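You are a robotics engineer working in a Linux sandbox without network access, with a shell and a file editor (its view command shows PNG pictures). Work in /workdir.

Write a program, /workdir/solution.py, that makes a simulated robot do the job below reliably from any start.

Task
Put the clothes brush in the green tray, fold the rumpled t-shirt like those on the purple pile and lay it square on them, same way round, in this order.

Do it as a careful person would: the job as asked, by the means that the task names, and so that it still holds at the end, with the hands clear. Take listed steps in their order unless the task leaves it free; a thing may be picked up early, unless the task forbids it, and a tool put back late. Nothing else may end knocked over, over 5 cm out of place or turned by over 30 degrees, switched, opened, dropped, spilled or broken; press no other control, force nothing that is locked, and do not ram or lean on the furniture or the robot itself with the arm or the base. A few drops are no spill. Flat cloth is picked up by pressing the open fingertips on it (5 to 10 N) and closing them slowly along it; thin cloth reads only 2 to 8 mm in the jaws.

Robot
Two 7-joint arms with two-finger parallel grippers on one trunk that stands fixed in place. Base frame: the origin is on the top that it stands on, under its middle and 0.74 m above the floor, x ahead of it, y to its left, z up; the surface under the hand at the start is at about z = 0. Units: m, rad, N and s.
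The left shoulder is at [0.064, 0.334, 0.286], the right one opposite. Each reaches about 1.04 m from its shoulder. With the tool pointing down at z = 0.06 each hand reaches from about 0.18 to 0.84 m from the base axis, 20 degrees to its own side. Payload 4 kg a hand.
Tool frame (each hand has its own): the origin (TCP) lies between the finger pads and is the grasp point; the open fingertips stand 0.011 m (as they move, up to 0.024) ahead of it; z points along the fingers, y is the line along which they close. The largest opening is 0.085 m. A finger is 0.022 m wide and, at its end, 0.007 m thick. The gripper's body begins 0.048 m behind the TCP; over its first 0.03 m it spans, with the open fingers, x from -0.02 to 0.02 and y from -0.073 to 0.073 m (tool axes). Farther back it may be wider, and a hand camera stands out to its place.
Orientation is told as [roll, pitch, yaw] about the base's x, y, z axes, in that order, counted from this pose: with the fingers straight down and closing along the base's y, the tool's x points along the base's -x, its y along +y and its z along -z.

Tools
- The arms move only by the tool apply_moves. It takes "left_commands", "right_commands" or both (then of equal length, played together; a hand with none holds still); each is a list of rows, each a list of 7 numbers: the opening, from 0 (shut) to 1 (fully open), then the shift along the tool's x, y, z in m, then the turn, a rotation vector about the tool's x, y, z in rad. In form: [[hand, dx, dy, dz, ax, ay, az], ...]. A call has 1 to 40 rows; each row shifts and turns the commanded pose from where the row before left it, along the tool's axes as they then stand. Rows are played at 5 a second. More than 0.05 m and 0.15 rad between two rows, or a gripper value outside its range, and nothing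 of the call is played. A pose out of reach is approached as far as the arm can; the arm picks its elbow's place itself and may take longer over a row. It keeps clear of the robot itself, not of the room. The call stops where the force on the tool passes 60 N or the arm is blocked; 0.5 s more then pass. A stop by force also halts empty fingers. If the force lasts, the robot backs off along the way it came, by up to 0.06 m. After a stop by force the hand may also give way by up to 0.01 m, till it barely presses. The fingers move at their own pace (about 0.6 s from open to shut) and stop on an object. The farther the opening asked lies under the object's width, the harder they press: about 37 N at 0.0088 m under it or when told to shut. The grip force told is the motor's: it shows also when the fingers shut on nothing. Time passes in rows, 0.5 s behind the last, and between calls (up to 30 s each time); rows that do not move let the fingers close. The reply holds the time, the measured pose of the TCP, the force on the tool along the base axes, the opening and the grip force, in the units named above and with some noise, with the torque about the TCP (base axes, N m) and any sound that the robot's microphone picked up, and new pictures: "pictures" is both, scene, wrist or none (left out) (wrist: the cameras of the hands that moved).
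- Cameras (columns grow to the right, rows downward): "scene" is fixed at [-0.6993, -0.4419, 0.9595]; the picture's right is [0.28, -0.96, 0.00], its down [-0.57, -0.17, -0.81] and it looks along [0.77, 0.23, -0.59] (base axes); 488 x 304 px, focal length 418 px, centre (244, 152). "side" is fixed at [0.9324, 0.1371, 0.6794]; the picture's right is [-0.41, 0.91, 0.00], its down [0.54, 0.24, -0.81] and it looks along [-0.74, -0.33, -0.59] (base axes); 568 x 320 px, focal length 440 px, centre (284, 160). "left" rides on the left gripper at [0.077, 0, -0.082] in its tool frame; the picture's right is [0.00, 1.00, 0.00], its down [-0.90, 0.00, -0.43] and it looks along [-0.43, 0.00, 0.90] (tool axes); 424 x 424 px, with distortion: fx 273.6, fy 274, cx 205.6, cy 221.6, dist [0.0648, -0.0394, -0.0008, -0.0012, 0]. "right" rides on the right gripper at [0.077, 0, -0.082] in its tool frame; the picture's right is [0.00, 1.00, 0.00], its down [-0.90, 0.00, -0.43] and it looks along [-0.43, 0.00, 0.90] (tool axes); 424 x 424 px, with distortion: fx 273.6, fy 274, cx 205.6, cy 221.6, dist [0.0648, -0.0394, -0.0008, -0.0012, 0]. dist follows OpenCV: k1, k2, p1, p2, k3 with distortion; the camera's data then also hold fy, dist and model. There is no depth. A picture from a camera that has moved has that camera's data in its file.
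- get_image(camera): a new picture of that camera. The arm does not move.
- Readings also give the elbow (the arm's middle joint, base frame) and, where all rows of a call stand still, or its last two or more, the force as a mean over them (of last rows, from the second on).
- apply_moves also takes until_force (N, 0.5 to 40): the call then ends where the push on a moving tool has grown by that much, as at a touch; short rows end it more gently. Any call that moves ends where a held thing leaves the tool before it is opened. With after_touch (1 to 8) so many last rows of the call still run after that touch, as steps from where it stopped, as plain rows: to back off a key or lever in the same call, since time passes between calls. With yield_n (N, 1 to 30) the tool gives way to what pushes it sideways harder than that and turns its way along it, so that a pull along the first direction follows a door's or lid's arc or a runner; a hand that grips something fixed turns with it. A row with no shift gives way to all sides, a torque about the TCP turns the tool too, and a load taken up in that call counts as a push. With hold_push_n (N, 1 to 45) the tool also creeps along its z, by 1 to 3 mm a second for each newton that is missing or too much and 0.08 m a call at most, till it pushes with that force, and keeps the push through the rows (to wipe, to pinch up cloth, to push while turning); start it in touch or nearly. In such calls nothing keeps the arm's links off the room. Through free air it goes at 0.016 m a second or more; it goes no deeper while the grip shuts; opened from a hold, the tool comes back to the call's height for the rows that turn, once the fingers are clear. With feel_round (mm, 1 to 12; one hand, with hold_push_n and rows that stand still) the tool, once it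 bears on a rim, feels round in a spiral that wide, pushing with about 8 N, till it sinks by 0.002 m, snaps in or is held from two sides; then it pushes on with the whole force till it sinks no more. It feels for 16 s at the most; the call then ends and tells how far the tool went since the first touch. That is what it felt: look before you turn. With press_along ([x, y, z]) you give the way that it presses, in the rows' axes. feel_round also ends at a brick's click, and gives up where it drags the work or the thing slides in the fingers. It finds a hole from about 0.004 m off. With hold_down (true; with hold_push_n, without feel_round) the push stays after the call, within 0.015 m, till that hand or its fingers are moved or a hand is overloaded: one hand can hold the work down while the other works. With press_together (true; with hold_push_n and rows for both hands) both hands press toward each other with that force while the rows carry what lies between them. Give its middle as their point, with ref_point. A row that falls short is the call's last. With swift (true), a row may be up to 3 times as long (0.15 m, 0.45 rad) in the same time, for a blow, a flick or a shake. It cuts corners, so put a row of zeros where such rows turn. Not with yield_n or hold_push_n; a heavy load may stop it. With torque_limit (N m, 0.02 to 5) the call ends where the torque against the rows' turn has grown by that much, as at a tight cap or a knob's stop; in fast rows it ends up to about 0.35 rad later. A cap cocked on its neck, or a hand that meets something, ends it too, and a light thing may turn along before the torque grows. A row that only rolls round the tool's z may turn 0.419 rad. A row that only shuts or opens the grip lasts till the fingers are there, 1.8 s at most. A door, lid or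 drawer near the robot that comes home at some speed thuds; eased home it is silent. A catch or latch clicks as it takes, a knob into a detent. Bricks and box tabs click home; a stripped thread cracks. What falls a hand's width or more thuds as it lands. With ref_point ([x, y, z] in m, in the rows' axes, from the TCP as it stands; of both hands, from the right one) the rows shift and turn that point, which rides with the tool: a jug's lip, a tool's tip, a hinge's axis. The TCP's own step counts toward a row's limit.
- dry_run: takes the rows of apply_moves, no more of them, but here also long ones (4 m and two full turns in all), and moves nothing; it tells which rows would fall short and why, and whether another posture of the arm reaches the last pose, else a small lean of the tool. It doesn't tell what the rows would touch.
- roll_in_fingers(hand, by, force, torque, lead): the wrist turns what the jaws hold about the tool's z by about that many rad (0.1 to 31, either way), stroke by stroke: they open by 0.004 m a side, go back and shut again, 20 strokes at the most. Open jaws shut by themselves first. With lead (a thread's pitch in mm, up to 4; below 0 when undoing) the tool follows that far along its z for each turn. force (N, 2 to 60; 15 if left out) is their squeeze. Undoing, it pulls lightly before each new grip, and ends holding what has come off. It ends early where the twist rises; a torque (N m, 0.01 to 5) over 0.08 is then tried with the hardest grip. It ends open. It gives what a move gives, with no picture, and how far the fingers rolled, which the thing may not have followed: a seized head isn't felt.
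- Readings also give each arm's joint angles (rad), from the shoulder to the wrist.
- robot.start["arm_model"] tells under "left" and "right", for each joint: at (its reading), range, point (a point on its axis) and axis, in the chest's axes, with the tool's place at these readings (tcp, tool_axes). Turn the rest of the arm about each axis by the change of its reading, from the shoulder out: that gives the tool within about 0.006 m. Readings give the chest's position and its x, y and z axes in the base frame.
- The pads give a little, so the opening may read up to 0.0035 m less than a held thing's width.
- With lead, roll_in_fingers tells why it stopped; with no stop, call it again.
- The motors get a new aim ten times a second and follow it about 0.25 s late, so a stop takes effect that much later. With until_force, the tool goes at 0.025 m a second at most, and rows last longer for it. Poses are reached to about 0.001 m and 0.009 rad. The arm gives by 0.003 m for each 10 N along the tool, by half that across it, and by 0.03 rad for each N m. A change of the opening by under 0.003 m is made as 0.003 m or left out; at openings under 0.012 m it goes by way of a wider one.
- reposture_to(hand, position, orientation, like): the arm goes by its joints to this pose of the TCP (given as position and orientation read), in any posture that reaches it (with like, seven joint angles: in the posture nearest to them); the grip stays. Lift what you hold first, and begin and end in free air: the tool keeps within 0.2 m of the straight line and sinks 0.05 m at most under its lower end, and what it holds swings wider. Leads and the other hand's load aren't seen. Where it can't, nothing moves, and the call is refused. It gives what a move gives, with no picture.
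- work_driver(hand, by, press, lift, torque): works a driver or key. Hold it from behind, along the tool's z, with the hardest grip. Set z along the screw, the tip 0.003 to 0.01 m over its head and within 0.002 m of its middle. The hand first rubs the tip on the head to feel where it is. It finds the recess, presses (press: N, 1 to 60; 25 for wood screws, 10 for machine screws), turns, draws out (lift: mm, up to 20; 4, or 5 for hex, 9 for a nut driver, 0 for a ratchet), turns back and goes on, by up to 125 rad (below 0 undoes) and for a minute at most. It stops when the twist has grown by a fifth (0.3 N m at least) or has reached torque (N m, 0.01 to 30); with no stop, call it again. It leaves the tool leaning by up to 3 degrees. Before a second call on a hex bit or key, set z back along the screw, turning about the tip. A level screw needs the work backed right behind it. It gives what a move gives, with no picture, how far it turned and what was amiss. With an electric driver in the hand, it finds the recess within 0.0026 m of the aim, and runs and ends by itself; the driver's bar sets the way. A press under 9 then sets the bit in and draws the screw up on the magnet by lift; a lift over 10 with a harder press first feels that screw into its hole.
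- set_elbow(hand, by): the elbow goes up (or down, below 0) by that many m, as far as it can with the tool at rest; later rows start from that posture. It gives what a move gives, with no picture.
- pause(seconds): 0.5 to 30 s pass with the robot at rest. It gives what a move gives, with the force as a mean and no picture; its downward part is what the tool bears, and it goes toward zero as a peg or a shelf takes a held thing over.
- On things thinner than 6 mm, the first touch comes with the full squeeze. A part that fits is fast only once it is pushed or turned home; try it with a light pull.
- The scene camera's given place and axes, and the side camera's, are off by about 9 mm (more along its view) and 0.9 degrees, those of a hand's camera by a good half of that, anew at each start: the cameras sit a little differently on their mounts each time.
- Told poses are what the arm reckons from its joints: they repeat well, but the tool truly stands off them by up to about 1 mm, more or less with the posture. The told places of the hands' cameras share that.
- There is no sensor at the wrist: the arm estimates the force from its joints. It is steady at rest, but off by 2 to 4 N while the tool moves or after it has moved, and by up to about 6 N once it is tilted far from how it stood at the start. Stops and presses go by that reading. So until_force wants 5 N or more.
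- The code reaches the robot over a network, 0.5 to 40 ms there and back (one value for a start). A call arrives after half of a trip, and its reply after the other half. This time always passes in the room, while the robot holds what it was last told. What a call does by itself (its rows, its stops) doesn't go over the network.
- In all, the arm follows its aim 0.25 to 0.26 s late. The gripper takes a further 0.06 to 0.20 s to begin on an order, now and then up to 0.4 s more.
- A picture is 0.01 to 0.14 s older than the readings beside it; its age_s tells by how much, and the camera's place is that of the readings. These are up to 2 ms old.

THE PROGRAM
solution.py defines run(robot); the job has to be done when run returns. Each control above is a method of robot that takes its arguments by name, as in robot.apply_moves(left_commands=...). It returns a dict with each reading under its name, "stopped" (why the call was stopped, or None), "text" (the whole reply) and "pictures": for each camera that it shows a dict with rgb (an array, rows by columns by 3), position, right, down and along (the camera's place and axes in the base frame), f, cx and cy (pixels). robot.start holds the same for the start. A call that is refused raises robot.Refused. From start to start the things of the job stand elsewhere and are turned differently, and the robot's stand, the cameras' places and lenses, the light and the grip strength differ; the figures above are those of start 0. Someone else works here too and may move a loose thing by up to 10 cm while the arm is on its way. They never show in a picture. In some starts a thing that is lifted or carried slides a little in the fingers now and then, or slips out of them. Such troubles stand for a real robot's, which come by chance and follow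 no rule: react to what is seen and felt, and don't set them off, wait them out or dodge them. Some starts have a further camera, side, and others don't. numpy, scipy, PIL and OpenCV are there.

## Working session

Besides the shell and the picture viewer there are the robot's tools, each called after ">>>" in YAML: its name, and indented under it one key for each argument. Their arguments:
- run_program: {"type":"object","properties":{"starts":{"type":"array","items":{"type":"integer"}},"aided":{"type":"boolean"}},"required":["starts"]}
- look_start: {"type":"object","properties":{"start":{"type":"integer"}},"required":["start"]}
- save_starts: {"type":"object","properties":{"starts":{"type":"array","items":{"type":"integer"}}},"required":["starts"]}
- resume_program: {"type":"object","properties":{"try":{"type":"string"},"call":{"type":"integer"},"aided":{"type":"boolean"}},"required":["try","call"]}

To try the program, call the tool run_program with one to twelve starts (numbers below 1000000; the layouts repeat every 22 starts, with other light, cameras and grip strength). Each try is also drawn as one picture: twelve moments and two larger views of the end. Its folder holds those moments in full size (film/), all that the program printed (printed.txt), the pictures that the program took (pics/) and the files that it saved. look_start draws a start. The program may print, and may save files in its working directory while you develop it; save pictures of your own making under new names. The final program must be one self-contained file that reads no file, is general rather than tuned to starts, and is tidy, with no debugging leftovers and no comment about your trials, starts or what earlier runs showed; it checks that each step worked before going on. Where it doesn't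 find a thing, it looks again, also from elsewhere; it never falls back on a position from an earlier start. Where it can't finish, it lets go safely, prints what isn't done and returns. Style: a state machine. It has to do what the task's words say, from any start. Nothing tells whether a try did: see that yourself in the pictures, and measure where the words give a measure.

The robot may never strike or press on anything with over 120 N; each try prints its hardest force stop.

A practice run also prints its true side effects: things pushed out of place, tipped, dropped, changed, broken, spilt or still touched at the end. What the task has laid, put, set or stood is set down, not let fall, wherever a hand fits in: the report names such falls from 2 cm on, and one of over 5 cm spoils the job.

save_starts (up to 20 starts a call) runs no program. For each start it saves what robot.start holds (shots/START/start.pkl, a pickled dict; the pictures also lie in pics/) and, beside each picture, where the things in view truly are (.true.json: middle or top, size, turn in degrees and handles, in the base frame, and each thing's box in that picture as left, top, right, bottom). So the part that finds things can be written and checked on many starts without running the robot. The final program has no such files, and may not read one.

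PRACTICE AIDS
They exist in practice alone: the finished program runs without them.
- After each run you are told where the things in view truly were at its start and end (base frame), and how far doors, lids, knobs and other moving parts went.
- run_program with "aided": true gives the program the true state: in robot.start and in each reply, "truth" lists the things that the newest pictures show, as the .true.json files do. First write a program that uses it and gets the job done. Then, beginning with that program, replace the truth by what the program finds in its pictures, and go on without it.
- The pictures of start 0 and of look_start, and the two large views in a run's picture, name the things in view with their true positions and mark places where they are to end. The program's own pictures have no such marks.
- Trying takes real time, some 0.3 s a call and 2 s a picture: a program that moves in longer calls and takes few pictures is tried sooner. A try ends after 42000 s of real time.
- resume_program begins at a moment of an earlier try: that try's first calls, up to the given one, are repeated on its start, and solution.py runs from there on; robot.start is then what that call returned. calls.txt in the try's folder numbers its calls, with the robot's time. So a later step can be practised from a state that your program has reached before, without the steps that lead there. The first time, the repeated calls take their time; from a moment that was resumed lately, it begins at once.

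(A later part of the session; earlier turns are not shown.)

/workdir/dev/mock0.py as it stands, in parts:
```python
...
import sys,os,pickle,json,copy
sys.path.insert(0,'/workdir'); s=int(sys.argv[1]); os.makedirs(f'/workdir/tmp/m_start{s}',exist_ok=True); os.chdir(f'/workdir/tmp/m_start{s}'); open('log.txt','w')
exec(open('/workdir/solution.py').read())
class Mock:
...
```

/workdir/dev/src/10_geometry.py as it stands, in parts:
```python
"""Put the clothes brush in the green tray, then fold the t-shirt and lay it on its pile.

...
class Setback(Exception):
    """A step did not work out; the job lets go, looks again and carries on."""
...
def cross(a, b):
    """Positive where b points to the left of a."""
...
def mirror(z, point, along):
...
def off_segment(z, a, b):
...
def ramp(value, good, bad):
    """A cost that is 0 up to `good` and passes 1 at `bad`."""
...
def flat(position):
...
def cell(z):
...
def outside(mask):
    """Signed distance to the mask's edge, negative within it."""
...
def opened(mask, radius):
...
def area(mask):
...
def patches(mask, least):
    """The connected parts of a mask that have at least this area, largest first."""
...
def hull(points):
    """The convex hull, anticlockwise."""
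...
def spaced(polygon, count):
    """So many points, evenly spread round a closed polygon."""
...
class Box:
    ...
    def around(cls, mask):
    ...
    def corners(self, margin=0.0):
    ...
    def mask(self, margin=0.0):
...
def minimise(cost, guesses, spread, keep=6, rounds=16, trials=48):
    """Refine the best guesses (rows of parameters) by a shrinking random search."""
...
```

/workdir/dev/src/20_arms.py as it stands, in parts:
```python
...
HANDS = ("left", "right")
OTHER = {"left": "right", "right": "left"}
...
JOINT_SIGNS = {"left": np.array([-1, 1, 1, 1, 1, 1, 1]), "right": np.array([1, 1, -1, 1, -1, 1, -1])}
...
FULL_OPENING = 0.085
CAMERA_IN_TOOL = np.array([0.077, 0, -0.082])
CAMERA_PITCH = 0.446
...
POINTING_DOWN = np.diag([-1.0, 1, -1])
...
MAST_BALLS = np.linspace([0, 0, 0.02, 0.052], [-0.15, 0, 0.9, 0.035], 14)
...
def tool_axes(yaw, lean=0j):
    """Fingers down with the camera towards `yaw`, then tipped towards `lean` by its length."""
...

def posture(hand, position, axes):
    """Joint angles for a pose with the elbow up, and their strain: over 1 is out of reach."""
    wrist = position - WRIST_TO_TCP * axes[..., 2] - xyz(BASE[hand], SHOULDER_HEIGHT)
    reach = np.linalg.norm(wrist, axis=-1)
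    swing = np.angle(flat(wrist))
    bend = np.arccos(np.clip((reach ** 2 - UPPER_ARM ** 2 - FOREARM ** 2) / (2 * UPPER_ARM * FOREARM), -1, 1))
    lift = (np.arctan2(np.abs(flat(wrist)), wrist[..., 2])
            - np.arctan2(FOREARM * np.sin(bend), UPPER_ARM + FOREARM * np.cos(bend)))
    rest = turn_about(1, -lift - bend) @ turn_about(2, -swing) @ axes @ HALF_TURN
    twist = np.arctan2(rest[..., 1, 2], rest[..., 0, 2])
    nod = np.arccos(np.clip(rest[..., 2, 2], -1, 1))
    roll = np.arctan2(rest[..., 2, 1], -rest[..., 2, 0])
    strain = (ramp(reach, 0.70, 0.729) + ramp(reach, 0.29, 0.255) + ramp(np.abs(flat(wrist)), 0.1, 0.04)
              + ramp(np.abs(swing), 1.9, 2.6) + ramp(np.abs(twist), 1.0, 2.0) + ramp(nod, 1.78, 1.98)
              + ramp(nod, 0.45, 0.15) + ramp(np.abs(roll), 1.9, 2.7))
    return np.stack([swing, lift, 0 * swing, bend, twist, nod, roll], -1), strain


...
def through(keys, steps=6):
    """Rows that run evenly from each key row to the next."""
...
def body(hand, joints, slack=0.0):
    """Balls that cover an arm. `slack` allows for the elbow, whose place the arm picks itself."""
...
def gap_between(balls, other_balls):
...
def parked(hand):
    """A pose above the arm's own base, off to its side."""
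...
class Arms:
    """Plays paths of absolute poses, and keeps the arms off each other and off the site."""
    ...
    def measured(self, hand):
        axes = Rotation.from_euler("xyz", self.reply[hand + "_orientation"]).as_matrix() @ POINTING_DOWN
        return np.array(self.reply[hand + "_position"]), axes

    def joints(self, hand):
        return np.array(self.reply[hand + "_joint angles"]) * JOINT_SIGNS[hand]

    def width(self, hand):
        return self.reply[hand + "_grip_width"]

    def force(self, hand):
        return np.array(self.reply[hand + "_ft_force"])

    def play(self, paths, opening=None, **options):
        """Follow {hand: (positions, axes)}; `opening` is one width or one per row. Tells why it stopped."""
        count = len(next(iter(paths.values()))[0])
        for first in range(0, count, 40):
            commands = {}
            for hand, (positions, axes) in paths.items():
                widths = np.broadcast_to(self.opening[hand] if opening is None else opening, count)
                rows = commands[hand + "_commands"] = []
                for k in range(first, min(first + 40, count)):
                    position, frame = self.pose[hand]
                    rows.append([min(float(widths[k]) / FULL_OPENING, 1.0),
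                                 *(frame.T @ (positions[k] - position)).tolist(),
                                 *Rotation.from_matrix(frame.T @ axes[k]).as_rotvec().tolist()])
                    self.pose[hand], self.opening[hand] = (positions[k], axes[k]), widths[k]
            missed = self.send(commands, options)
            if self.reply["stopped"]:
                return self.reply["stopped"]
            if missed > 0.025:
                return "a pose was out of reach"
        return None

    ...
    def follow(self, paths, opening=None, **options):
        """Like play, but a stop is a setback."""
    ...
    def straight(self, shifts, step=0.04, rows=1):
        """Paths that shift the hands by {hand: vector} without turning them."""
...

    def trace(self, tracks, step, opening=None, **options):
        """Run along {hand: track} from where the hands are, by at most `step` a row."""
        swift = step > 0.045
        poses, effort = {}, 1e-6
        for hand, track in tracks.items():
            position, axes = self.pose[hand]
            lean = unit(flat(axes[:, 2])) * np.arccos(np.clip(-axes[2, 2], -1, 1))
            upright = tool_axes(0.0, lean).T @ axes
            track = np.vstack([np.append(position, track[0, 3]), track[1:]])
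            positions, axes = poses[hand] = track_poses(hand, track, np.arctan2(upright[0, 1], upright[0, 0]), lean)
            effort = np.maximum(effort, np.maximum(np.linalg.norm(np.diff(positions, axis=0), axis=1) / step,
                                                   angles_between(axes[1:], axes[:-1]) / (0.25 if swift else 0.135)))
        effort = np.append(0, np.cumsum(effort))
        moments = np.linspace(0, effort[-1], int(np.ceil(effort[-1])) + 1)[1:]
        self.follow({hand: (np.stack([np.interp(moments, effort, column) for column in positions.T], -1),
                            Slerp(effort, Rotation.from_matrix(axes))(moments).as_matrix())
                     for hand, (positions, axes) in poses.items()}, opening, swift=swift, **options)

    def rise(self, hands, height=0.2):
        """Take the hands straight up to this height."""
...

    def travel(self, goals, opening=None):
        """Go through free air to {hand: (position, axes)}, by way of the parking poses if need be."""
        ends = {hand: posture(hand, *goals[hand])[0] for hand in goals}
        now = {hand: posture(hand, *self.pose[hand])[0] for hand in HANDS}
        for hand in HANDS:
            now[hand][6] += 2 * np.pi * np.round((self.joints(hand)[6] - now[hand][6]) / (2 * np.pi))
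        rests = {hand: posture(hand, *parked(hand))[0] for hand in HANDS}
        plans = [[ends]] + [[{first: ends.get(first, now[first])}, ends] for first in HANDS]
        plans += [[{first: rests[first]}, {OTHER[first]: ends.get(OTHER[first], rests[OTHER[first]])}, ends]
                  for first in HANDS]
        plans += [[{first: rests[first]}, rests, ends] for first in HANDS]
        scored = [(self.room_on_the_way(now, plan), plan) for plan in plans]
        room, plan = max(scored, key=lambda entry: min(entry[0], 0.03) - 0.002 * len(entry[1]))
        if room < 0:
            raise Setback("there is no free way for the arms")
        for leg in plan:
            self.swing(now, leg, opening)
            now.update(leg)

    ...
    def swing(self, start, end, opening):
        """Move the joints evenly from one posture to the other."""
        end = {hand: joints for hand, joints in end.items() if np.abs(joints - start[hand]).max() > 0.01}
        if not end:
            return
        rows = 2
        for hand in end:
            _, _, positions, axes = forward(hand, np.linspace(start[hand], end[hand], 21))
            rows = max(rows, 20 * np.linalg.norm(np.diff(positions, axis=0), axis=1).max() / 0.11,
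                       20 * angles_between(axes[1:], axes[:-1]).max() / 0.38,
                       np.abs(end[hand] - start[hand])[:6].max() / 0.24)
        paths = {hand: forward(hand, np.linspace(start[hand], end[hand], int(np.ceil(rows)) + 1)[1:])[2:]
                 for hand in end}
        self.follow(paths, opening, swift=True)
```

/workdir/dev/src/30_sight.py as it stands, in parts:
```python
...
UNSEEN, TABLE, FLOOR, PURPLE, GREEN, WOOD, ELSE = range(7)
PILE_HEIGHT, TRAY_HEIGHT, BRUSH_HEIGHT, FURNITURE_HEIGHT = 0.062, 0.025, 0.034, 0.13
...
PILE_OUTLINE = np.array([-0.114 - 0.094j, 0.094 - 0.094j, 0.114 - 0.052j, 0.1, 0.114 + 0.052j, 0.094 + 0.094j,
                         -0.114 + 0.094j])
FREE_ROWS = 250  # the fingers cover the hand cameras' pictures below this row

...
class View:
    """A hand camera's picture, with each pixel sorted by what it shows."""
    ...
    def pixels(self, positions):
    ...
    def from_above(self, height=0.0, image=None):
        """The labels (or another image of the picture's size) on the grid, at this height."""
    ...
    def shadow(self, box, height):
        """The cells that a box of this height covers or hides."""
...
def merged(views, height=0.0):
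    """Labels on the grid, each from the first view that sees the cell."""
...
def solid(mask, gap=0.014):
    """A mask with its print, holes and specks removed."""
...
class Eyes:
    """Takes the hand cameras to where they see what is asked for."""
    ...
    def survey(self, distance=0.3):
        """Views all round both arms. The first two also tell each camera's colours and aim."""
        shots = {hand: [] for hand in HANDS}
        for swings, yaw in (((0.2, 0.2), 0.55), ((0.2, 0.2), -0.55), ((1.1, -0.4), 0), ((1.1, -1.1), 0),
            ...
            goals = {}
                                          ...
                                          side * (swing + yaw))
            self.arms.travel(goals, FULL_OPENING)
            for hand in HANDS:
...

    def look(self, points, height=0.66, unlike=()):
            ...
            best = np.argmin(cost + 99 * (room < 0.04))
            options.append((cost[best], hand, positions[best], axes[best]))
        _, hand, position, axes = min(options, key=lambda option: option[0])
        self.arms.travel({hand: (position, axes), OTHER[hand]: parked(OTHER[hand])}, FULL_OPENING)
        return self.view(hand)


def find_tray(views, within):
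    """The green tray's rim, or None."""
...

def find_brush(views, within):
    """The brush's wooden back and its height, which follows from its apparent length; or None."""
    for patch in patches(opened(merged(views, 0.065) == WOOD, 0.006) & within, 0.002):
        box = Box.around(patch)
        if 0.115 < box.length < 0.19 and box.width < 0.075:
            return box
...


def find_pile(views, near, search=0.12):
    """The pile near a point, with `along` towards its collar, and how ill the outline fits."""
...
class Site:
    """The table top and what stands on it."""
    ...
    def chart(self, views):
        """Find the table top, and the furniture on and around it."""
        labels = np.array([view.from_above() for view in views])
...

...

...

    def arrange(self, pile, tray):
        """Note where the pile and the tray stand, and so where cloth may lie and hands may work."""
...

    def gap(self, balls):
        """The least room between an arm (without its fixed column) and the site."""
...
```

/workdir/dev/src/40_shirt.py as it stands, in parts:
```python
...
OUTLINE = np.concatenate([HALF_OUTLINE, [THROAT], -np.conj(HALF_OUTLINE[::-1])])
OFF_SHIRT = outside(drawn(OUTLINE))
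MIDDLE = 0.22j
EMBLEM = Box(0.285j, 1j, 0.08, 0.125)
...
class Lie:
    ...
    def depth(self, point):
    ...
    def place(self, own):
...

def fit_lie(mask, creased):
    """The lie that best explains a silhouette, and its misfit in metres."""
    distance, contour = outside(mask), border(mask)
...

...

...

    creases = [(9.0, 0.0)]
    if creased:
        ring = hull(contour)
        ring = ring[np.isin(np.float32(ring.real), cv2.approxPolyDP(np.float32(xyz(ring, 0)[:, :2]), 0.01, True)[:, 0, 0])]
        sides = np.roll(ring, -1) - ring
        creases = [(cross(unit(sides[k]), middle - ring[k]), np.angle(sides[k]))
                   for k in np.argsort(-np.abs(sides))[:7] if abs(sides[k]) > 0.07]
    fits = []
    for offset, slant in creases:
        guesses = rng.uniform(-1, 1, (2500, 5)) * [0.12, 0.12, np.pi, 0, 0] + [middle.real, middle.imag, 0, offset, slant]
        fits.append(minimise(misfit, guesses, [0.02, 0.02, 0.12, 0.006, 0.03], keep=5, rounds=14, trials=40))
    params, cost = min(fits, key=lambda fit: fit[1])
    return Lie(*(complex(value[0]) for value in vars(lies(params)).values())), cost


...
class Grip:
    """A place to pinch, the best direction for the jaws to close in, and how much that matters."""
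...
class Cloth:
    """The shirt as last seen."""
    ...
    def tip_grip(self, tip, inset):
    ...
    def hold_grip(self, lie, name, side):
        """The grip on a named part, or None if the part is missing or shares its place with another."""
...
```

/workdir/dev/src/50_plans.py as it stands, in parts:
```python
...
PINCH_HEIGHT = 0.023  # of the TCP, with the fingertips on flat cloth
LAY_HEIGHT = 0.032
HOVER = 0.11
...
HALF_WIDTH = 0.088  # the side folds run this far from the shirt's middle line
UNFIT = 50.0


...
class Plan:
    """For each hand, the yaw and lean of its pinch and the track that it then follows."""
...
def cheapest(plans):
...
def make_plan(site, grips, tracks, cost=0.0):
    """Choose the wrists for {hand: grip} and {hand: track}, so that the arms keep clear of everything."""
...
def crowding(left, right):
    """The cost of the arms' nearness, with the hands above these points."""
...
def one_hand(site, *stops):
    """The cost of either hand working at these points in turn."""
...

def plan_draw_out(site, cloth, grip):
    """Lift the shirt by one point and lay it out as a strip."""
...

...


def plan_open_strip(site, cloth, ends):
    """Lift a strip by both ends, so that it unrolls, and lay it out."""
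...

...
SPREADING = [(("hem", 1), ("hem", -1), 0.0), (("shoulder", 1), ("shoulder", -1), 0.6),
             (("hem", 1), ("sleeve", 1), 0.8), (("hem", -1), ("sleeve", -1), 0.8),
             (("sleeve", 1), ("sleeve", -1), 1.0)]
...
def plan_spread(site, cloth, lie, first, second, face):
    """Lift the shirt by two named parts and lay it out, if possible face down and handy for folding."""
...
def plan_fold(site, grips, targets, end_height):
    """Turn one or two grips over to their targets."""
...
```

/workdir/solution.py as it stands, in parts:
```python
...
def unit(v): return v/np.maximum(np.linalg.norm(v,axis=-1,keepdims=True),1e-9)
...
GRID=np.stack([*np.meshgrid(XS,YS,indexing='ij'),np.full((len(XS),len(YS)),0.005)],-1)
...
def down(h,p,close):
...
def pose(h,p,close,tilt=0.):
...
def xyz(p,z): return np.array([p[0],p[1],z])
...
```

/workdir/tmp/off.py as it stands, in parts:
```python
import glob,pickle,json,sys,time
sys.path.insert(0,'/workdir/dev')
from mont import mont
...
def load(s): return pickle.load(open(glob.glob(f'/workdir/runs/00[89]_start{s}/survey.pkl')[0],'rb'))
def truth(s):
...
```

```bash
cd /workdir && python3 - <<'E'
p='dev/src/20_arms.py'; s=open(p).read()
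s=s.replace('''    def force(self, hand):
        return np.array(self.reply[hand + "_ft_force"])
''','''    def holds(self, hand):
        """Whether the fingers were told to shut and have something between them."""
        return self.opening[hand] < 0.027 and self.width(hand) > self.opening[hand] + 0.001
''')
s=s.replace('''        self.follow(paths, opening, swift=True)

''','''        self.follow(paths, {hand: width for hand, width in opening.items() if not self.holds(hand)}, swift=True)

''')
s=s.replace('''"""Follow {hand: (positions, axes)}; `opening` is one width or one per row. Tells why it stopped."""''','''"""Follow {hand: (positions, axes)} with {hand: a width, or one for each row}; tell why it stopped."""''')
s=s.replace("np.broadcast_to(self.opening[hand] if opening is None else opening, count)","np.broadcast_to((opening or {}).get(hand, self.opening[hand]), count)")
s=s.replace('''        """Go through free air to {hand: (position, axes)}, by way of the parking poses if need be."""
''','''        """Go through free air to {hand: (position, axes)}; a hand without a goal parks. Empty hands open."""
        opening = {hand: opening if hand in goals else FULL_OPENING for hand in HANDS}
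        goals = {hand: goals.get(hand) or parked(hand) for hand in HANDS}
''')
s=s.replace("def travel(self, goals, opening=None):","def travel(self, goals, opening=FULL_OPENING):")
s=s.replace('''        plans = [[ends]] + [[{first: ends.get(first, now[first])}, ends] for first in HANDS]
        plans += [[{first: rests[first]}, {OTHER[first]: ends.get(OTHER[first], rests[OTHER[first]])}, ends]
                  for first in HANDS]
''','''        plans = [[ends]] + [[{first: ends[first]}, ends] for first in HANDS]
        plans += [[{first: rests[first]}, {OTHER[first]: ends[OTHER[first]]}, ends] for first in HANDS]
''')
s=s.replace('''        end = {hand: joints for hand, joints in end.items() if np.abs(joints - start[hand]).max() > 0.01}
''','''        end = {hand: joints for hand, joints in end.items() if np.abs(joints - start[hand]).max() > 0.002
               or (opening[hand] != self.opening[hand] and not self.holds(hand))}
''')
s=s.replace('''    def trace(self, tracks, step, opening=None, **options):''','''    def set_fingers(self, hands, width):
        self.follow(self.straight(dict.fromkeys(hands, np.zeros(3))), dict.fromkeys(hands, width))

    def trace(self, tracks, step, **options):''')
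s=s.replace("for hand, (positions, axes) in poses.items()}, opening, swift=swift, **options)","for hand, (positions, axes) in poses.items()}, swift=swift, **options)")
open(p,'w').write(s)

p='dev/src/30_sight.py'; s=open(p).read()
s=s.replace("self.arms.travel(goals, FULL_OPENING)","self.arms.travel(goals)")
s=s.replace("self.arms.travel({hand: (position, axes), OTHER[hand]: parked(OTHER[hand])}, FULL_OPENING)","self.arms.travel({hand: (position, axes)})")
s=s.replace("options.append((cost[best], hand,","options.append((cost[best] + 4 * self.arms.holds(hand), hand,")
s=s.replace('''def find_brush(views, within):
    """The brush's wooden back and its height, which follows from its apparent length; or None."""
    for patch in patches(opened(merged(views, 0.065) == WOOD, 0.006) & within, 0.002):
        box = Box.around(patch)
        if 0.115 < box.length < 0.19 and box.width < 0.075:''','''def find_brush(views, within, height):
    """The brush's wooden back, taken to be at this height; or None."""
    for patch in patches(opened(merged(views, height) == WOOD, 0.006) & within, 0.0015):
        box = Box.around(patch)
        if 0.115 < box.length < 0.19 and box.width < 0.075:''')
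s=s.replace('''    def arrange(self, pile, tray):''','''    def within(self, margin=0.03):
        return outside(self.surface) < margin

    def arrange(self, pile, tray):''')
open(p,'w').write(s)

p='dev/src/50_plans.py'; s=open(p).read()
s+='''def plan_stack(site, packet, pile, flip=True):
    """Take the folded shirt by the middle of its fold, and lay it on the pile collar first."""
    grip = Grip(packet.centre - packet.along * (packet.length / 2 - STACK_INSET), packet.along, 3.0)
    end = pile.centre - pile.along * (packet.length / 2 - STACK_INSET - STACK_SHORT)
    low = PILE_HEIGHT + STACK_HEIGHT
    plans = []
    for laps in (-1, 0, 1):
        turn = np.angle(pile.along / packet.along * (-1 if flip else 1)) + 2 * np.pi * laps
        keys = [(grip.point, PINCH_HEIGHT, 0), (grip.point + 0.14 * packet.along, 0.17, 0),
                (grip.point + 0.18 * packet.along, low + 0.26, 0), (end + 0.24 * pile.along, low + 0.26, turn),
                (end + 0.23 * pile.along, low + 0.21, turn), (end + 0.09 * pile.along, low + 0.085, turn),
                (end + 0.015 * pile.along, low + 0.012, turn), (end, low, turn)]
        track = through([(point.real, point.imag, *rest) for point, *rest in keys])
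        plans += [make_plan(site, {hand: grip}, {hand: track}) for hand in HANDS if abs(turn) < 5]
    return cheapest(plans)


def brush_poses(hand, point, height, yaw, tilt):
    """Poses for a grip on the level brush, and above it: their strain, and the arm's body."""
    axes = tool_axes(yaw, tilt * np.exp(1j * yaw))
    joints, strain = posture(hand, xyz(point, np.array([height, 0.24])), axes[..., None, :, :])
    return axes, strain.max(-1), body(hand, joints)


def plan_into_tray(site, hand, tilt):
    """The cost and the tool's axes for setting the brush down in the tray."""
    askew = np.array([0, 0, 0.2, 0.2, -0.2, -0.2])
    axes, strain, balls = brush_poses(hand, site.tray.centre, BRUSH_HEIGHT,
                                      np.angle(site.tray.along) + askew + np.pi * np.arange(6), tilt)
    cost = strain + 2 * np.abs(askew) + ramp(gap_between(balls[..., 4:, :], MAST_BALLS).min(-1), 0.05, 0.01)
    cost += UNFIT * (strain > 1.3)
    return cost.min(), axes[cost.argmin()]


def plan_brush(site, brush, height):
    """The hand, tilt and tool axes for taking the brush, such that it can go on into the tray."""
    options = []
    for hand in HANDS:
        for tilt in np.arange(-6, 7) * 0.1:
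            axes, strain, balls = brush_poses(hand, brush.centre, height,
                                              np.angle(brush.along) + np.array([0, np.pi]), tilt)
            cost = strain + tilt ** 2 + ramp(site.gap(balls[..., :-2, :]).min(-1), 0.02, 0.003) + UNFIT * (strain > 1.3)
            options.append((cost.min() + min(plan_into_tray(site, hand, tilt)[0], 20), hand, tilt, axes[cost.argmin()]))
    cost, *choice = min(options, key=lambda option: option[0])
    if cost >= UNFIT:
        raise Setback("the brush is out of reach")
    return choice


'''
s=s.replace("UNFIT = 50.0\n","STACK_INSET, STACK_SHORT, STACK_HEIGHT = 0.018, 0.0, 0.04\nPINCH_OPENING, CLOSING_ROWS = 0.042, 5\nUNFIT = 50.0\n")
open(p,'w').write(s)
E
cat > dev/src/60_job.py <<'E'
# ----------------------------------------------------------------------------- the job

class Job:
    """The state machine. Each state is a method that does its step and returns the next state."""

    MAX_SETBACKS, MAX_PINCHES = 14, 32

    def __init__(self, robot):
        self.site = Site()
        self.arms = Arms(robot, self.site)
        self.eyes = Eyes(robot, self.arms)
        self.to_do = ["put the brush in the green tray", "fold the t-shirt", "lay it on the pile"]
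        self.fallback = self.survey
        self.surveys = self.setbacks = self.pinches = 0
        self.brush = self.brush_hand = self.brush_tilt = None
        self.expected = None  # points where the shirt should be
        self.held_at = []  # where the hands last let go of it
        self.cloth = self.lie = self.packet = None
        self.sides_to_fold, self.spreads = [], []

    def run(self):
        state = self.survey
        while state and self.setbacks <= self.MAX_SETBACKS and self.pinches <= self.MAX_PINCHES:
            try:
                state = state()
            except Setback as setback:
                print(f"{state.__name__}: {setback}")
                self.setbacks += 1
                self.let_go()
                state = self.fallback
        self.let_go()
        try:
            self.arms.travel({})
        except Setback as setback:
            print(f"The arms stay where they are: {setback}")
        print("Not done: " + "; ".join(self.to_do) if self.to_do else "Done.")

    # ------------------------------------------------------------------------- finding things

    def survey(self):
        """Look all round, and find the table and the things on it."""
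        self.fallback = self.survey
        views = self.eyes.survey((0.3, 0.37, 0.25)[self.surveys % 3])
        self.surveys += 1
        self.site.chart(views)
        within = self.site.within()
        tray, self.brush = find_tray(views, within), find_brush(views, within, PILE_HEIGHT)
        if tray is None or self.brush is None:
            raise Setback("the tray or the brush was not found")
        near = self.brush.centre if self.site.pile is None else self.site.pile.centre
        pile, misfit = find_pile(sorted(views, key=lambda view: abs(flat(view.position) - near)), near)
        if misfit > 0.011:
            raise Setback("the pile was not found")
        self.site.arrange(pile, tray)
        shirt, _ = self.shirt_in(views)
        self.expected = GRID[self.site.room > 0] if shirt is None else GRID[shirt]
        return self.take_brush if len(self.to_do) == 3 else self.inspect

    def follow_moves(self, view):
        """Note it if this view shows the pile or the tray in a new place."""
        pile, tray = self.site.pile, self.site.tray
        labels = view.from_above(PILE_HEIGHT)
        if np.mean(labels[pile.mask(-0.015)] == TABLE) > 0.15 and np.mean(labels[pile.mask(0.03)] == UNSEEN) < 0.2:
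            moved, misfit = find_pile([view], pile.centre)
            pile = moved if misfit < 0.009 else pile
        tray = find_tray([view], self.site.within()) or tray
        if abs(pile.centre - self.site.pile.centre) + abs(tray.centre - self.site.tray.centre) > 0.012:
            self.site.arrange(pile, tray)

    def shirt_in(self, views):
        """The shirt's silhouette in these views (or None), and the labels that it was cut from."""
        labels = np.zeros(GRID.shape, np.uint8)
        for view in views:
            seen = np.where(view.shadow(self.site.pile, PILE_HEIGHT), UNSEEN, view.from_above(0.004))
            labels = np.where(labels == UNSEEN, seen, labels)
        found = patches(solid((labels == PURPLE) & self.site.within(0.012)), 0.012)
        return (found[0] if found else None), labels

    def see_shirt(self):
        """Look until the whole shirt has been seen."""
        views, wanted = [], self.expected
        never_seen = self.site.room < 0.012
        for _ in range(3):
            views.append(self.eyes.look(wanted, unlike=views))
            self.follow_moves(views[-1])
            shirt, labels = self.shirt_in(views)
            blind = (labels == UNSEEN) & ~never_seen & (True if shirt is None else outside(shirt) < 0.012)
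            if area(blind) < 2e-4:
                break
            wanted = GRID[blind]
        if shirt is None:
            self.fallback = self.survey
            raise Setback("the shirt was not found")
        self.cloth = Cloth(shirt, (outside(shirt) < -0.012) & np.isin(labels, (TABLE, ELSE)))
        self.expected = self.cloth.points
        return self.cloth

    def check_beneath(self, hand, mask, kinds, height, around):
        """Before going down: make sure that a thing is still where it was, and nothing else has come."""
        labels = self.eyes.view(hand).from_above(height)
        near, distance = (np.abs(GRID - around) < 0.09) & (labels != UNSEEN), outside(mask)
        inside, beside = near & (distance < -0.008), near & (distance > 0.02) & (self.site.room > 0.03)
        if np.isin(labels[inside], (TABLE, FLOOR)).sum() > 0.4 * inside.sum() + 10 \
                or np.isin(labels[beside], kinds).sum() > 0.25 * beside.sum() + 20:
            raise Setback("something has been moved")

    # ------------------------------------------------------------------------- the brush

    def see_brush(self):
        """The brush from close by, and the height of its back."""
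        views = []
        for height in (0.46, 0.66):
            views.insert(0, self.eyes.look(self.brush.corners(0.03 * height / 0.2), height, unlike=views))
            self.follow_moves(views[0])
            for top in (PILE_HEIGHT + BRUSH_HEIGHT, BRUSH_HEIGHT):
                brush = find_brush(views, self.site.within(), top)
                if brush and (top == BRUSH_HEIGHT or at(self.site.pile.mask(), brush.centre)):
                    self.brush = brush
                    return brush, top
        self.fallback = self.survey
        raise Setback("the brush was not found")

    def brush_in_tray(self):
        return at(self.site.tray.mask(-0.002), self.brush.corners(-0.004)).all()

    def take_brush(self):
        self.fallback = self.take_brush
        brush, top = self.see_brush()
        if self.brush_in_tray():
            return self.check_brush
        height = top - 0.009
        hand, self.brush_tilt, axes = plan_brush(self.site, brush, height)
        self.brush_hand = hand
        self.arms.travel({hand: (xyz(brush.centre, height + 0.1), axes)}, 0.072)
        seen = self.eyes.view(hand).from_above(top)
        if np.mean(seen[brush.mask(-0.008) & (seen != UNSEEN)] == WOOD) < 0.85:
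            raise Setback("the brush has been moved")
        self.arms.follow(self.arms.straight({hand: [0, 0, -0.06]}, 0.03))
        self.arms.play(self.arms.straight({hand: [0, 0, -0.04]}, 0.02), until_force=8)
        self.arms.set_fingers([hand], 0.022)
        self.arms.follow(self.arms.straight({hand: [0, 0, 0.24 - height]}))
        if not 0.028 < self.arms.width(hand) < 0.052:
            raise Setback("the brush is not in the fingers")
        return self.place_brush

    def place_brush(self):
        hand = self.brush_hand
        for _ in range(3):
            tray = self.site.tray
            cost, axes = plan_into_tray(self.site, hand, self.brush_tilt)
            if cost >= UNFIT:
                raise Setback("the tray is out of reach")
            self.arms.travel({hand: (xyz(tray.centre, 0.24), axes)})
            self.brush = replace(self.brush, centre=tray.centre)
            self.arms.follow(self.arms.straight({hand: [0, 0, -0.1]}))
            labels = self.eyes.view(hand).from_above(TRAY_HEIGHT / 2)
            if area((labels == GREEN) & ~tray.mask(0.018) & tray.mask(0.15)) < 5e-4 \
                    and area((labels == TABLE) & tray.mask(-0.018)) < 5e-4:
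                break
            self.arms.rise([hand], 0.24)
            self.follow_moves(self.eyes.look(tray.corners(0.1)))
        else:
            raise Setback("the tray was not found under the brush")
        self.arms.follow(self.arms.straight({hand: [0, 0, -0.08]}, 0.025))
        self.arms.play(self.arms.straight({hand: [0, 0, -0.038]}, 0.02), until_force=5)
        self.arms.set_fingers([hand], 0.062)
        self.arms.rise([hand])
        return self.check_brush

    def check_brush(self):
        self.see_brush()
        if not self.brush_in_tray():
            raise Setback("the brush is not in the tray")
        self.to_do = self.to_do[-2:]
        return self.inspect

    # ------------------------------------------------------------------------- handling cloth

    def pinch(self, plan, thick=False):
        """Go to a plan's first points, press the fingertips on the cloth there, and close them."""
        if plan.cost >= UNFIT:
            raise Setback("the shirt cannot be reached for this step")
        self.pinches += 1
        hovers, drops = {}, {}
        for hand, (yaw, lean) in plan.wrists.items():
            tips = 0.021 * np.cos(abs(lean)) + 0.011 * np.sin(abs(lean)) + 0.002
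            hovers[hand] = xyz(flat(plan.tracks[hand][0]), tips + HOVER), tool_axes(yaw, lean)
        self.arms.travel(hovers, PINCH_OPENING)
        for hand in hovers:
            self.check_beneath(hand, self.cloth.mask, (PURPLE, GREEN), 0.02 if thick else 0.005, flat(hovers[hand][0]))
        last = 0.04 if thick else 0.018
        fast, slow = (self.arms.straight(dict.fromkeys(hovers, [0, 0, -way]), rows=rows)
                      for way, rows in ((HOVER - last, 3), (last, 2)))
        if thick:
            self.arms.follow(fast)
            self.arms.play(self.arms.straight(dict.fromkeys(hovers, [0, 0, -last]), rows=2), until_force=8)
        else:
            self.arms.follow({hand: (np.vstack([fast[hand][0], slow[hand][0] - [0, 0, HOVER - last]]),
                                     fast[hand][1] + slow[hand][1]) for hand in hovers})
        self.arms.follow(self.arms.straight(dict.fromkeys(hovers, [0, 0, 0.002]), rows=CLOSING_ROWS),
                         dict.fromkeys(hovers, np.linspace(PINCH_OPENING, 0, CLOSING_ROWS + 1)[1:]))
        self.check_grip(hovers)

    def check_grip(self, hands):
        if not all(self.arms.holds(hand) for hand in hands):
            raise Setback("the cloth is not in the fingers")

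    def carry(self, tracks, step):
        self.arms.trace(tracks, step)
        self.check_grip(tracks)

    def release(self, hands):
        self.held_at = [flat(self.arms.pose[hand][0]) for hand in hands]
        self.arms.set_fingers(hands, PINCH_OPENING)
        self.arms.rise(hands)

    def lay(self, plan, thick=False, stretch=0.0):
        """Carry out a plan of plan_lay; two hands first pull the cloth taut, by `stretch` at most."""
        self.pinch(plan, thick)
        tracks = {hand: track.copy() for hand, track in plan.tracks.items()}
        first = next(iter(tracks.values()))
        top = first[:, 2].argmax()
        self.expected = np.linspace(*(np.mean([flat(track[k]) for track in tracks.values()]) for k in (2 * top, -1)), 9)[2:]
        if len(tracks) == 2:
            line = flat(tracks["left"] - tracks["right"])
            self.expected = np.add.outer(self.expected, [-0.22 * unit(line[-1]), 0, 0.22 * unit(line[-1])]).ravel()
            self.widen(tracks, -0.02 * np.minimum(np.arange(len(line)) / top, 1))
            self.carry({hand: track[:top + 1] for hand, track in tracks.items()}, 0.07)
            pull = xyz(unit(line[top]) * (0.02 + stretch) / 2, 0)
            self.arms.play(self.arms.straight({"left": pull, "right": -pull}, 0.01), until_force=5)
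            self.check_grip(tracks)
            gained = abs(flat(self.arms.pose["left"][0] - self.arms.pose["right"][0])) - abs(line[top]) + 0.02
            self.widen(tracks, gained - 0.006)
        else:
            self.carry({hand: track[:top + 1] for hand, track in tracks.items()}, 0.08)
        self.carry({hand: track[top:] for hand, track in tracks.items()}, 0.055)
        self.release(list(tracks))

    @staticmethod
    def widen(tracks, by):
        shift = xyz(unit(flat(tracks["left"] - tracks["right"])) * by / 2, 0)
        tracks["left"][:, :3] += shift
        tracks["right"][:, :3] -= shift

    def let_go(self):
        """Set down what the hands hold on a free part of the table, open them and lift them clear."""
        arms = self.arms
        for attempt in (self.lower_load, lambda: arms.set_fingers(HANDS, 0.06), lambda: arms.rise(HANDS)):
            try:
                attempt()
            except Setback as setback:
                print(f"letting go: {setback}")

    def lower_load(self):
        starts = {hand: self.arms.pose[hand][0] for hand in HANDS if self.arms.holds(hand)}
        if not starts or max(start[2] for start in starts.values()) < 0.05:
            return
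        shifts = GRID[::3, ::3] - np.mean([flat(start) for start in starts.values()])
        cost = 3 * np.abs(shifts)
        for hand, start in starts.items():
            cost += at(self.site.ease[hand], flat(start) + shifts) + ramp(at(self.site.room, flat(start) + shifts), 0.13, 0.06)
            if len(starts) == 1:
                cost += crowding(*(flat(start) + shifts if each == hand else flat(self.arms.pose[each][0]) for each in HANDS))
        shift = shifts.ravel()[cost.argmin()]
        self.arms.trace({hand: through([[*start, 0], [*xyz(flat(start), max(start[2], 0.15)), 0],
                                        [*xyz(flat(start) + shift, max(start[2], 0.15)), 0],
                                        [*xyz(flat(start) + shift, 0.07), 0]]) for hand, start in starts.items()}, 0.04)
        self.arms.play(self.arms.straight(dict.fromkeys(starts, [0, 0, -0.04]), 0.02), until_force=6)
        self.held_at = []
        if len(self.to_do) == 3:
            self.brush = replace(self.brush, centre=flat(self.arms.pose[self.brush_hand][0]))

    # ------------------------------------------------------------------------- spreading the shirt

    def inspect(self):
        """See how the shirt lies, and choose what to do with it."""
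        self.fallback = self.inspect
        cloth = self.see_shirt()
        self.lie, misfit = fit_lie(cloth.mask, creased=False)
        if misfit < 0.012 and self.lies_as(self.lie):
            self.sides_to_fold = [1, -1]
            if cloth.face(self.lie) < 0 and all(self.side_plan(side).cost < 12 for side in (1, -1)):
                return self.fold_side
            return self.spread
        creased, creased_misfit = fit_lie(cloth.mask, creased=True)
        if creased_misfit < 0.8 * misfit:
            self.lie, misfit = creased, creased_misfit
        if misfit < 0.016:
            return self.spread
        return self.open_strip if len(self.held_at) == 1 else self.draw_out

    def lies_as(self, lie):
        """Whether no larger part is missing from the silhouette, or sticks out of it."""
        off = lie.off(GRID)
        return area((off < -0.018) & (outside(self.cloth.mask) > 0.008)) < 6e-4 and area(self.cloth.mask & (off > 0.022)) < 3e-4

    def draw_out(self):
        """Lift the shirt by the corner farthest from where it was last held, and lay it out long."""
        cloth, held = self.cloth, self.held_at or [self.cloth.middle]
        plans = []
        for tip in cloth.tips():
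            plan = plan_draw_out(self.site, cloth, cloth.tip_grip(tip, 0.014))
            plans.append(replace(plan, cost=plan.cost + 30 * (0.6 - off_segment(tip, held[0], held[-1]))))
        plan = cheapest(plans)
        if plan.cost >= UNFIT:
            inner = GRID[outside(cloth.mask) < -0.015]
            plan = plan_draw_out(self.site, cloth, Grip(inner[one_hand(self.site, inner).argmin()], 1, 0.0))
        self.lay(plan, thick=True)
        return self.inspect

    def open_strip(self):
        """Take a strip by both its ends, so that it unrolls."""
        tips = self.cloth.tips()
        ends = max(((a, b) for a in tips for b in tips), key=lambda pair: abs(pair[0] - pair[1]))
        if abs(ends[0] - ends[1]) < MIN_STRIP:
            return self.draw_out
        plan = plan_open_strip(self.site, self.cloth, [self.cloth.tip_grip(tip, 0.014) for tip in ends])
        if plan.cost >= UNFIT:
            return self.draw_out
        self.lay(plan, stretch=0.07)
        return self.inspect

    def spread(self):
        """Take the shirt by two known parts, and lay it out flat and face down."""
        face, options = self.cloth.face(self.lie), []
        for first, second, extra in SPREADING:
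            plan = plan_spread(self.site, self.cloth, self.lie, first, second, face)
            kind = first[0], second[0]
            options.append((plan.cost + extra + 0.8 * self.spreads[-3:].count(kind), kind, plan))
        cost, kind, plan = min(options, key=lambda option: option[0])
        if cost >= UNFIT:
            return self.draw_out
        self.spreads.append(kind)
        self.lay(plan, stretch=0.015)
        return self.inspect

    # ------------------------------------------------------------------------- folding

    def side_plan(self, side):
        grips = [self.cloth.hold_grip(self.lie, name, side) for name in ("hem", "sleeve")]
        if not all(grips):
            return Plan()
        targets = [mirror(grip.point, self.lie.spread(side * HALF_WIDTH), 1j * self.lie.turn) for grip in grips]
        return plan_fold(self.site, grips, targets, LAY_HEIGHT)

    def turn_over(self, plan, thick=False):
        self.pinch(plan, thick)
        self.carry(plan.tracks, 0.025)
        self.release(list(plan.tracks))

    def fold_side(self):
        """Fold one side, with its sleeve, on to the back."""
        side = min(self.sides_to_fold, key=lambda side: self.side_plan(side).cost)
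        self.turn_over(self.side_plan(side))
        self.sides_to_fold.remove(side)
        cloth = self.see_shirt()
        if not self.sides_to_fold:
            return self.fold_half
        aim = replace(self.lie, crease=self.lie.spread(side * HALF_WIDTH), ridge=1j * side * self.lie.turn)
        self.lie, misfit = fit_lie(cloth.mask, creased=True, near=aim)
        return self.fold_side

    def measure(self, along):
        """The smallest box round the shirt, with `along` the nearest of its axes to the given one."""
        box = Box.around(self.cloth.mask)
        quarter = int(np.round(np.angle(along / box.along) / (np.pi / 2)))
        length, width = (box.width, box.length) if quarter % 2 else (box.length, box.width)
        return Box(box.centre, box.along * 1j ** quarter, length, width)

    def fold_half(self):
        """Fold the hem up to just below the collar."""
        strip = self.measure(1j * self.lie.turn)
        grip = Grip(strip.centre - strip.along * (strip.length / 2 - HEM_INSET), strip.along, 2.0)
        crease = strip.centre + strip.along * (strip.length / 2 - CHEST_LENGTH)
        self.turn_over(plan_fold(self.site, [grip], [mirror(grip.point, crease, 1j * strip.along)], LAY_HEIGHT + 0.008))
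        self.see_shirt()
        self.packet = self.measure(strip.along)
        self.to_do = self.to_do[-1:]
        return self.stack

    def stack(self):
        """Turn the folded shirt over on to the pile."""
        view = self.eyes.look(self.site.pile.corners(0.03), 0.55)
        pile, misfit = find_pile([view], self.site.pile.centre)
        self.site.arrange(pile, self.site.tray)
        plan = plan_stack(self.site, self.packet, pile)
        self.pinch(plan, thick=True)
        self.carry(plan.tracks, 0.04)
        self.release(list(plan.tracks))
        return self.check_stack

    def check_stack(self):
        self.eyes.look(self.site.pile.corners(0.03), 0.5)
        self.to_do = []
        return None


MIN_STRIP, HEM_INSET, CHEST_LENGTH = 0.42, 0.012, 0.222


def run(robot):
    Job(robot).run()
E
python3 - <<'E'
p='/workdir/dev/src/40_shirt.py'; s=open(p).read()
s=s.replace('''def fit_lie(mask, creased):
    """The lie that best explains a silhouette, and its misfit in metres."""''','''def fit_lie(mask, creased, near=None):
    """The lie that best explains a silhouette (among those `near` a given one), and its misfit in metres."""''')
a=s.index("    creases = [(9.0, 0.0)]"); b=s.index("    params, cost = min(fits")
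s=s[:a]+'''    creases = [(9.0, 0.0)]
    if creased:
        ring = flat(cv2.approxPolyDP(np.float32(xyz(hull(contour), 0)[:, :2]), 0.01, True)[:, 0])
        sides = np.roll(ring, -1) - ring
        creases = [(cross(unit(sides[k]), middle - ring[k]), np.angle(sides[k]))
                   for k in np.argsort(-np.abs(sides))[:7] if abs(sides[k]) > 0.07]
    centre, angle, scatter = middle, 0.0, [0.12, 0.12, np.pi, 0, 0]
    if near:
        creases = [(near.depth(middle), np.angle(near.ridge))]
        centre, angle, scatter = near.spread(MIDDLE), np.angle(near.turn), [0.04, 0.04, 0.2, 0.03, 0.15]
    fits = [minimise(misfit, rng.uniform(-1, 1, (4000, 5)) * scatter + [centre.real, centre.imag, angle, *crease],
                     [0.02, 0.02, 0.12, 0.006, 0.03]) for crease in creases]
'''+s[b:]
open(p,'w').write(s)
E
cat > dev/hooks.py <<'E'


# ============================================================ development hooks (not in the final program)
import builtins,re,os,pickle,time
_log=open('log.txt','a',buffering=1)
def print(*a): builtins.print(*a,file=_log)
START=int((re.findall(r'start(\d+)',os.getcwd()) or ['0'])[-1])
def _c(z): return '(%.3f,%.3f)'%(np.real(z),np.imag(z))
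_send=Arms.send
def send(self,commands,options):
    t0=self.reply['t']; w=time.time(); m=_send(self,commands,options); r=self.reply
    print('   t%.1f +%.1f r%.0f n%d'%(r['t'],r['t']-t0,time.time()-w,len(next(iter(commands.values())))),*[k[:5] for k,v in options.items() if v],*['%s %s F%s w%.1f'%(h[0],np.round(r[h+'_position'],3).tolist(),np.round(r[h+'_ft_force']).astype(int).tolist(),1e3*r[h+'_grip_width']) for h in HANDS if h+'_commands' in commands],'miss %.0f'%(1e3*m) if m>0.008 else '',r['stopped'] or '')
    extra=[l for l in r['text'].split('\n') if l and not l.startswith(('t:','left_','right_','chest'))]
    if extra: print('      !',' | '.join(extra)[:400])
    return m
Arms.send=send
_look=Eyes.look; LAST=[]
def look(self,points,height=0.66,unlike=()):
    v=_look(self,points,height,unlike); LAST.append(v); del LAST[:-3]; return v
Eyes.look=look
_sq=squint_between
def squint_between(a,b): s=_sq(a,b); print('squint',_c(s*1e3)); return s
NIMG=[0]
def picture(job,name,z=0.004,lines=(),dots=(),centre=None,view=None):
    v=view or LAST[-1]; im=v.from_above(z,v.picture['rgb'])[:,:,::-1]; K=2
    c=job.cloth.middle if centre is None else centre; i,j=cell(c); i=int(np.clip(i,90,309)); j=int(np.clip(j,90,459))
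    fine=GRID[i-90,j-90]+CELL/K*(np.arange(180*K)[:,None]+1j*np.arange(180*K))
    im=cv2.remap(v.picture['rgb'],*v.pixels(xyz(fine,z)),cv2.INTER_CUBIC)[:,:,::-1].copy()
    def px(p): q=(np.atleast_1d(p)-fine[0,0])/CELL*K; return np.int32(np.round(np.stack([q.imag,q.real],-1)))
    for l,col in lines: cv2.polylines(im,[px(l)],False,col,1)
    for d,col in dots: cv2.circle(im,px(d)[0].tolist(),3,col,1)
    im=np.ascontiguousarray(im[::-1,::-1]); cv2.putText(im,'%d %s'%(START,name),(3,352),0,0.45,(255,255,255),1)
    NIMG[0]+=1; cv2.imwrite('d_%02d.png'%NIMG[0],im); print('picture',NIMG[0],name)
_pinch=Job.pinch
def pinch(self,plan,thick=False):
    lines=[]; dots=[]
    if plan.tracks:
        for h,t in plan.tracks.items():
            col=(0,255,0) if h=='left' else (0,128,255); y,l=plan.wrists[h]; p=flat(t[0]); lines+=[(p+np.array([-0.021j,0.021j])*np.exp(1j*y),col)]; dots+=[(flat(t[-1]),col)]
            print('  plan',h,_c(p),'->',_c(flat(t[-1])),'yaw %.2f lean %.2f cost %.2f'%(y,abs(l),plan.cost))
    if STATE[0] in('spread','fold_side'): lines.append((self.lie.place(spaced(OUTLINE,150)),(0,200,200)))
    picture(self,STATE[0]+' %.1f'%plan.cost,lines=lines,dots=dots,view=SHIRTVIEW[0])
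    _pinch(self,plan,thick)
Job.pinch=pinch
SHIRTVIEW=[None]; _see=Job.see_shirt
def see_shirt(self):
    n=[0]; first=[]; old=self.eyes.look
    def l(*a,**k): v=old(*a,**k); first.append(v); return v
    self.eyes.look=l
    try: c=_see(self)
    finally: del self.eyes.look
    SHIRTVIEW[0]=first[0]; b=Box.around(c.mask); print('shirt area %.4f box %.3f x %.3f print %.4f views %d'%(area(c.mask),b.length,b.width,area(c.emblem),len(first)),_c(c.middle))
    pickle.dump((np.packbits(c.mask),np.packbits(c.emblem),self.site.pile.__dict__,self.site.tray.__dict__),open('m_%02d.pkl'%(NIMG[0]+1),'wb')); return c
Job.see_shirt=see_shirt
_fit=fit_lie
def fit_lie(mask,creased,near=None):
    l,c=_fit(mask,creased,near); print('  fit',creased,'%.1f'%(1e3*c),*(['crease at hem/shoulder %.0f %.0f'%tuple(1e3*l.depth(l.spread(y)) for y in(0,0.39j))] if near else [])); return l,c
STATE=['']
def _wrap(name):
    f=getattr(Job,name)
    def g(self):
        STATE[0]=name; print('==',name,'t',self.arms.reply['t']); return f(self)
    g.__name__=name; setattr(Job,name,g)
_arr=Site.arrange
def arrange(self,pile,tray): print('  pile',_c(pile.centre),'%.0f'%np.degrees(np.angle(pile.along)),'tray',_c(tray.centre)); _arr(self,pile,tray)
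Site.arrange=arrange
def finish_hooks():
    for n in [n for n in 'survey take_brush place_brush check_brush inspect draw_out open_strip spread fold_side fold_half stack check_stack adjust'.split() if hasattr(Job,n)]: _wrap(n)
E
cat > dev/build.sh <<'E'
#!/bin/bash
# usage: build.sh [variant file]  -> dev build with hooks; build.sh final -> clean build
cd /workdir
if [ "$1" = final ]; then cat dev/src/*.py > solution.py; else cat dev/src/*.py dev/hooks.py $1 > solution.py; echo "finish_hooks()" >> solution.py; fi
python3 -m py_compile solution.py && wc -l solution.py
E
chmod +x dev/build.sh
cat > dev/mock.py <<'E'
# geometric stand-in for robot and cloth: checks logic, row limits, reach and clearances
import sys,os,pickle,json,copy,glob,builtins,traceback
s=int(sys.argv[1]); d=f'/workdir/tmp/m_start{s}'; os.makedirs(d,exist_ok=True); os.chdir(d)
for f in glob.glob('*'): os.remove(f)
sys.path.insert(0,'/workdir'); import importlib.util
spec=importlib.util.spec_from_file_location('sol','/workdir/solution.py'); sol=importlib.util.module_from_spec(spec); sys.modules['sol']=sol; spec.loader.exec_module(sol); globals().update({k:v for k,v in vars(sol).items() if not k.startswith('__')})
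rng=np.random.default_rng(s); L=s%22; SLIP=float(os.environ.get('SLIP',0))
S=pickle.load(open('/workdir/tmp/sites_plain.pkl','rb'))[L]
class Mock:
    class Refused(Exception): pass
    def __init__(m):
        m.start=pickle.load(open(f'/workdir/shots/{L}/start.pkl','rb')); m.st={k:v for k,v in m.start.items() if k!='pictures'}; m.st['text']=''
        m.p={h:np.array(m.st[h+'_position']) for h in HANDS}; m.R={h:Rotation.from_euler('xyz',m.st[h+'_orientation']).as_matrix()@POINTING_DOWN for h in HANDS}
        m.pile=Box(*S['pile'],0.229,0.189); m.tray=Box(*S['tray'],0.21,0.13); m.brush=Box(*S['brush'],0.15,0.042); m.bz=0.096; m.bh=None
        m.own=GRID[OFF_SHIRT<0]; m.pos=S['heap']+0.12*unit(m.own-MIDDLE)*np.abs(np.sin(m.own.real*17+m.own.imag*11))*(0.8+0.2*np.cos(3*np.angle(m.own-MIDDLE))); m.face=-np.ones(len(m.own)); m.layer=np.zeros(len(m.own)); m.z=0.004; m.folds=0
        m.held={}; m.path={}; m.sq={h:complex(*rng.normal(0,0.007,2)) for h in HANDS}; print('true squint',{h:np.round(v*1e3,1) for h,v in m.sq.items()})
        tex=cv2.GaussianBlur(rng.normal(size=GRID.shape),(0,0),2)*20; bg=np.where(S['surface'][...,None],[160,150,130],np.where(S['furniture'][...,None],[110,60,25],[140,105,65]))+tex[...,None]; m.bg=bg.clip(0,255).astype('u1')
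        m.print=at(EMBLEM.mask(),m.own)&((m.own.imag<0.268)|(rng.random(len(m.own))<0.35)); m.bad=0
    def apply_moves(m,swift=False,until_force=None,**kw):
        hs=[h for h in HANDS if h+'_commands' in kw]; n=len(kw[hs[0]+'_commands']); assert 0<n<=40 and all(len(kw[h+'_commands'])==n for h in hs); m.st['stopped']=None
        for i in range(n):
            Q={}
            for h in hs:
                r=kw[h+'_commands'][i]; k=3 if swift else 1
                assert 0<=r[0]<=1 and np.linalg.norm(r[1:4])<=0.05*k and np.linalg.norm(r[4:])<=0.15*k,(h,i,r,swift)
                m.p[h]=m.p[h]+m.R[h]@r[1:4]; m.R[h]=m.R[h]@Rotation.from_rotvec(r[4:]).as_matrix()
                q,c=posture(h,m.p[h],m.R[h]); old=np.array(m.st[h+'_joint angles'])*JOINT_SIGNS[h]; q[6]+=2*np.pi*np.round((old[6]-q[6])/2/np.pi)
                if c>1.6 and m.st['t']>3 or abs(q[6])>3.05 or m.p[h][2]<0.02: print('BAD pose',h,np.round(m.p[h],3),np.round(q,2),c); m.bad+=1
                m.st[h+'_joint angles']=q*JOINT_SIGNS[h]; m.grip(h,r[0]*0.085)
            g=gap_between(*[body(h,np.array(m.st[h+'_joint angles'])*JOINT_SIGNS[h]) for h in HANDS])
            if g<0.01: print('BAD gap',g); m.bad+=1
            if m.held and rng.random()<SLIP and all(m.p[h][2]>0.06 for h in m.held):
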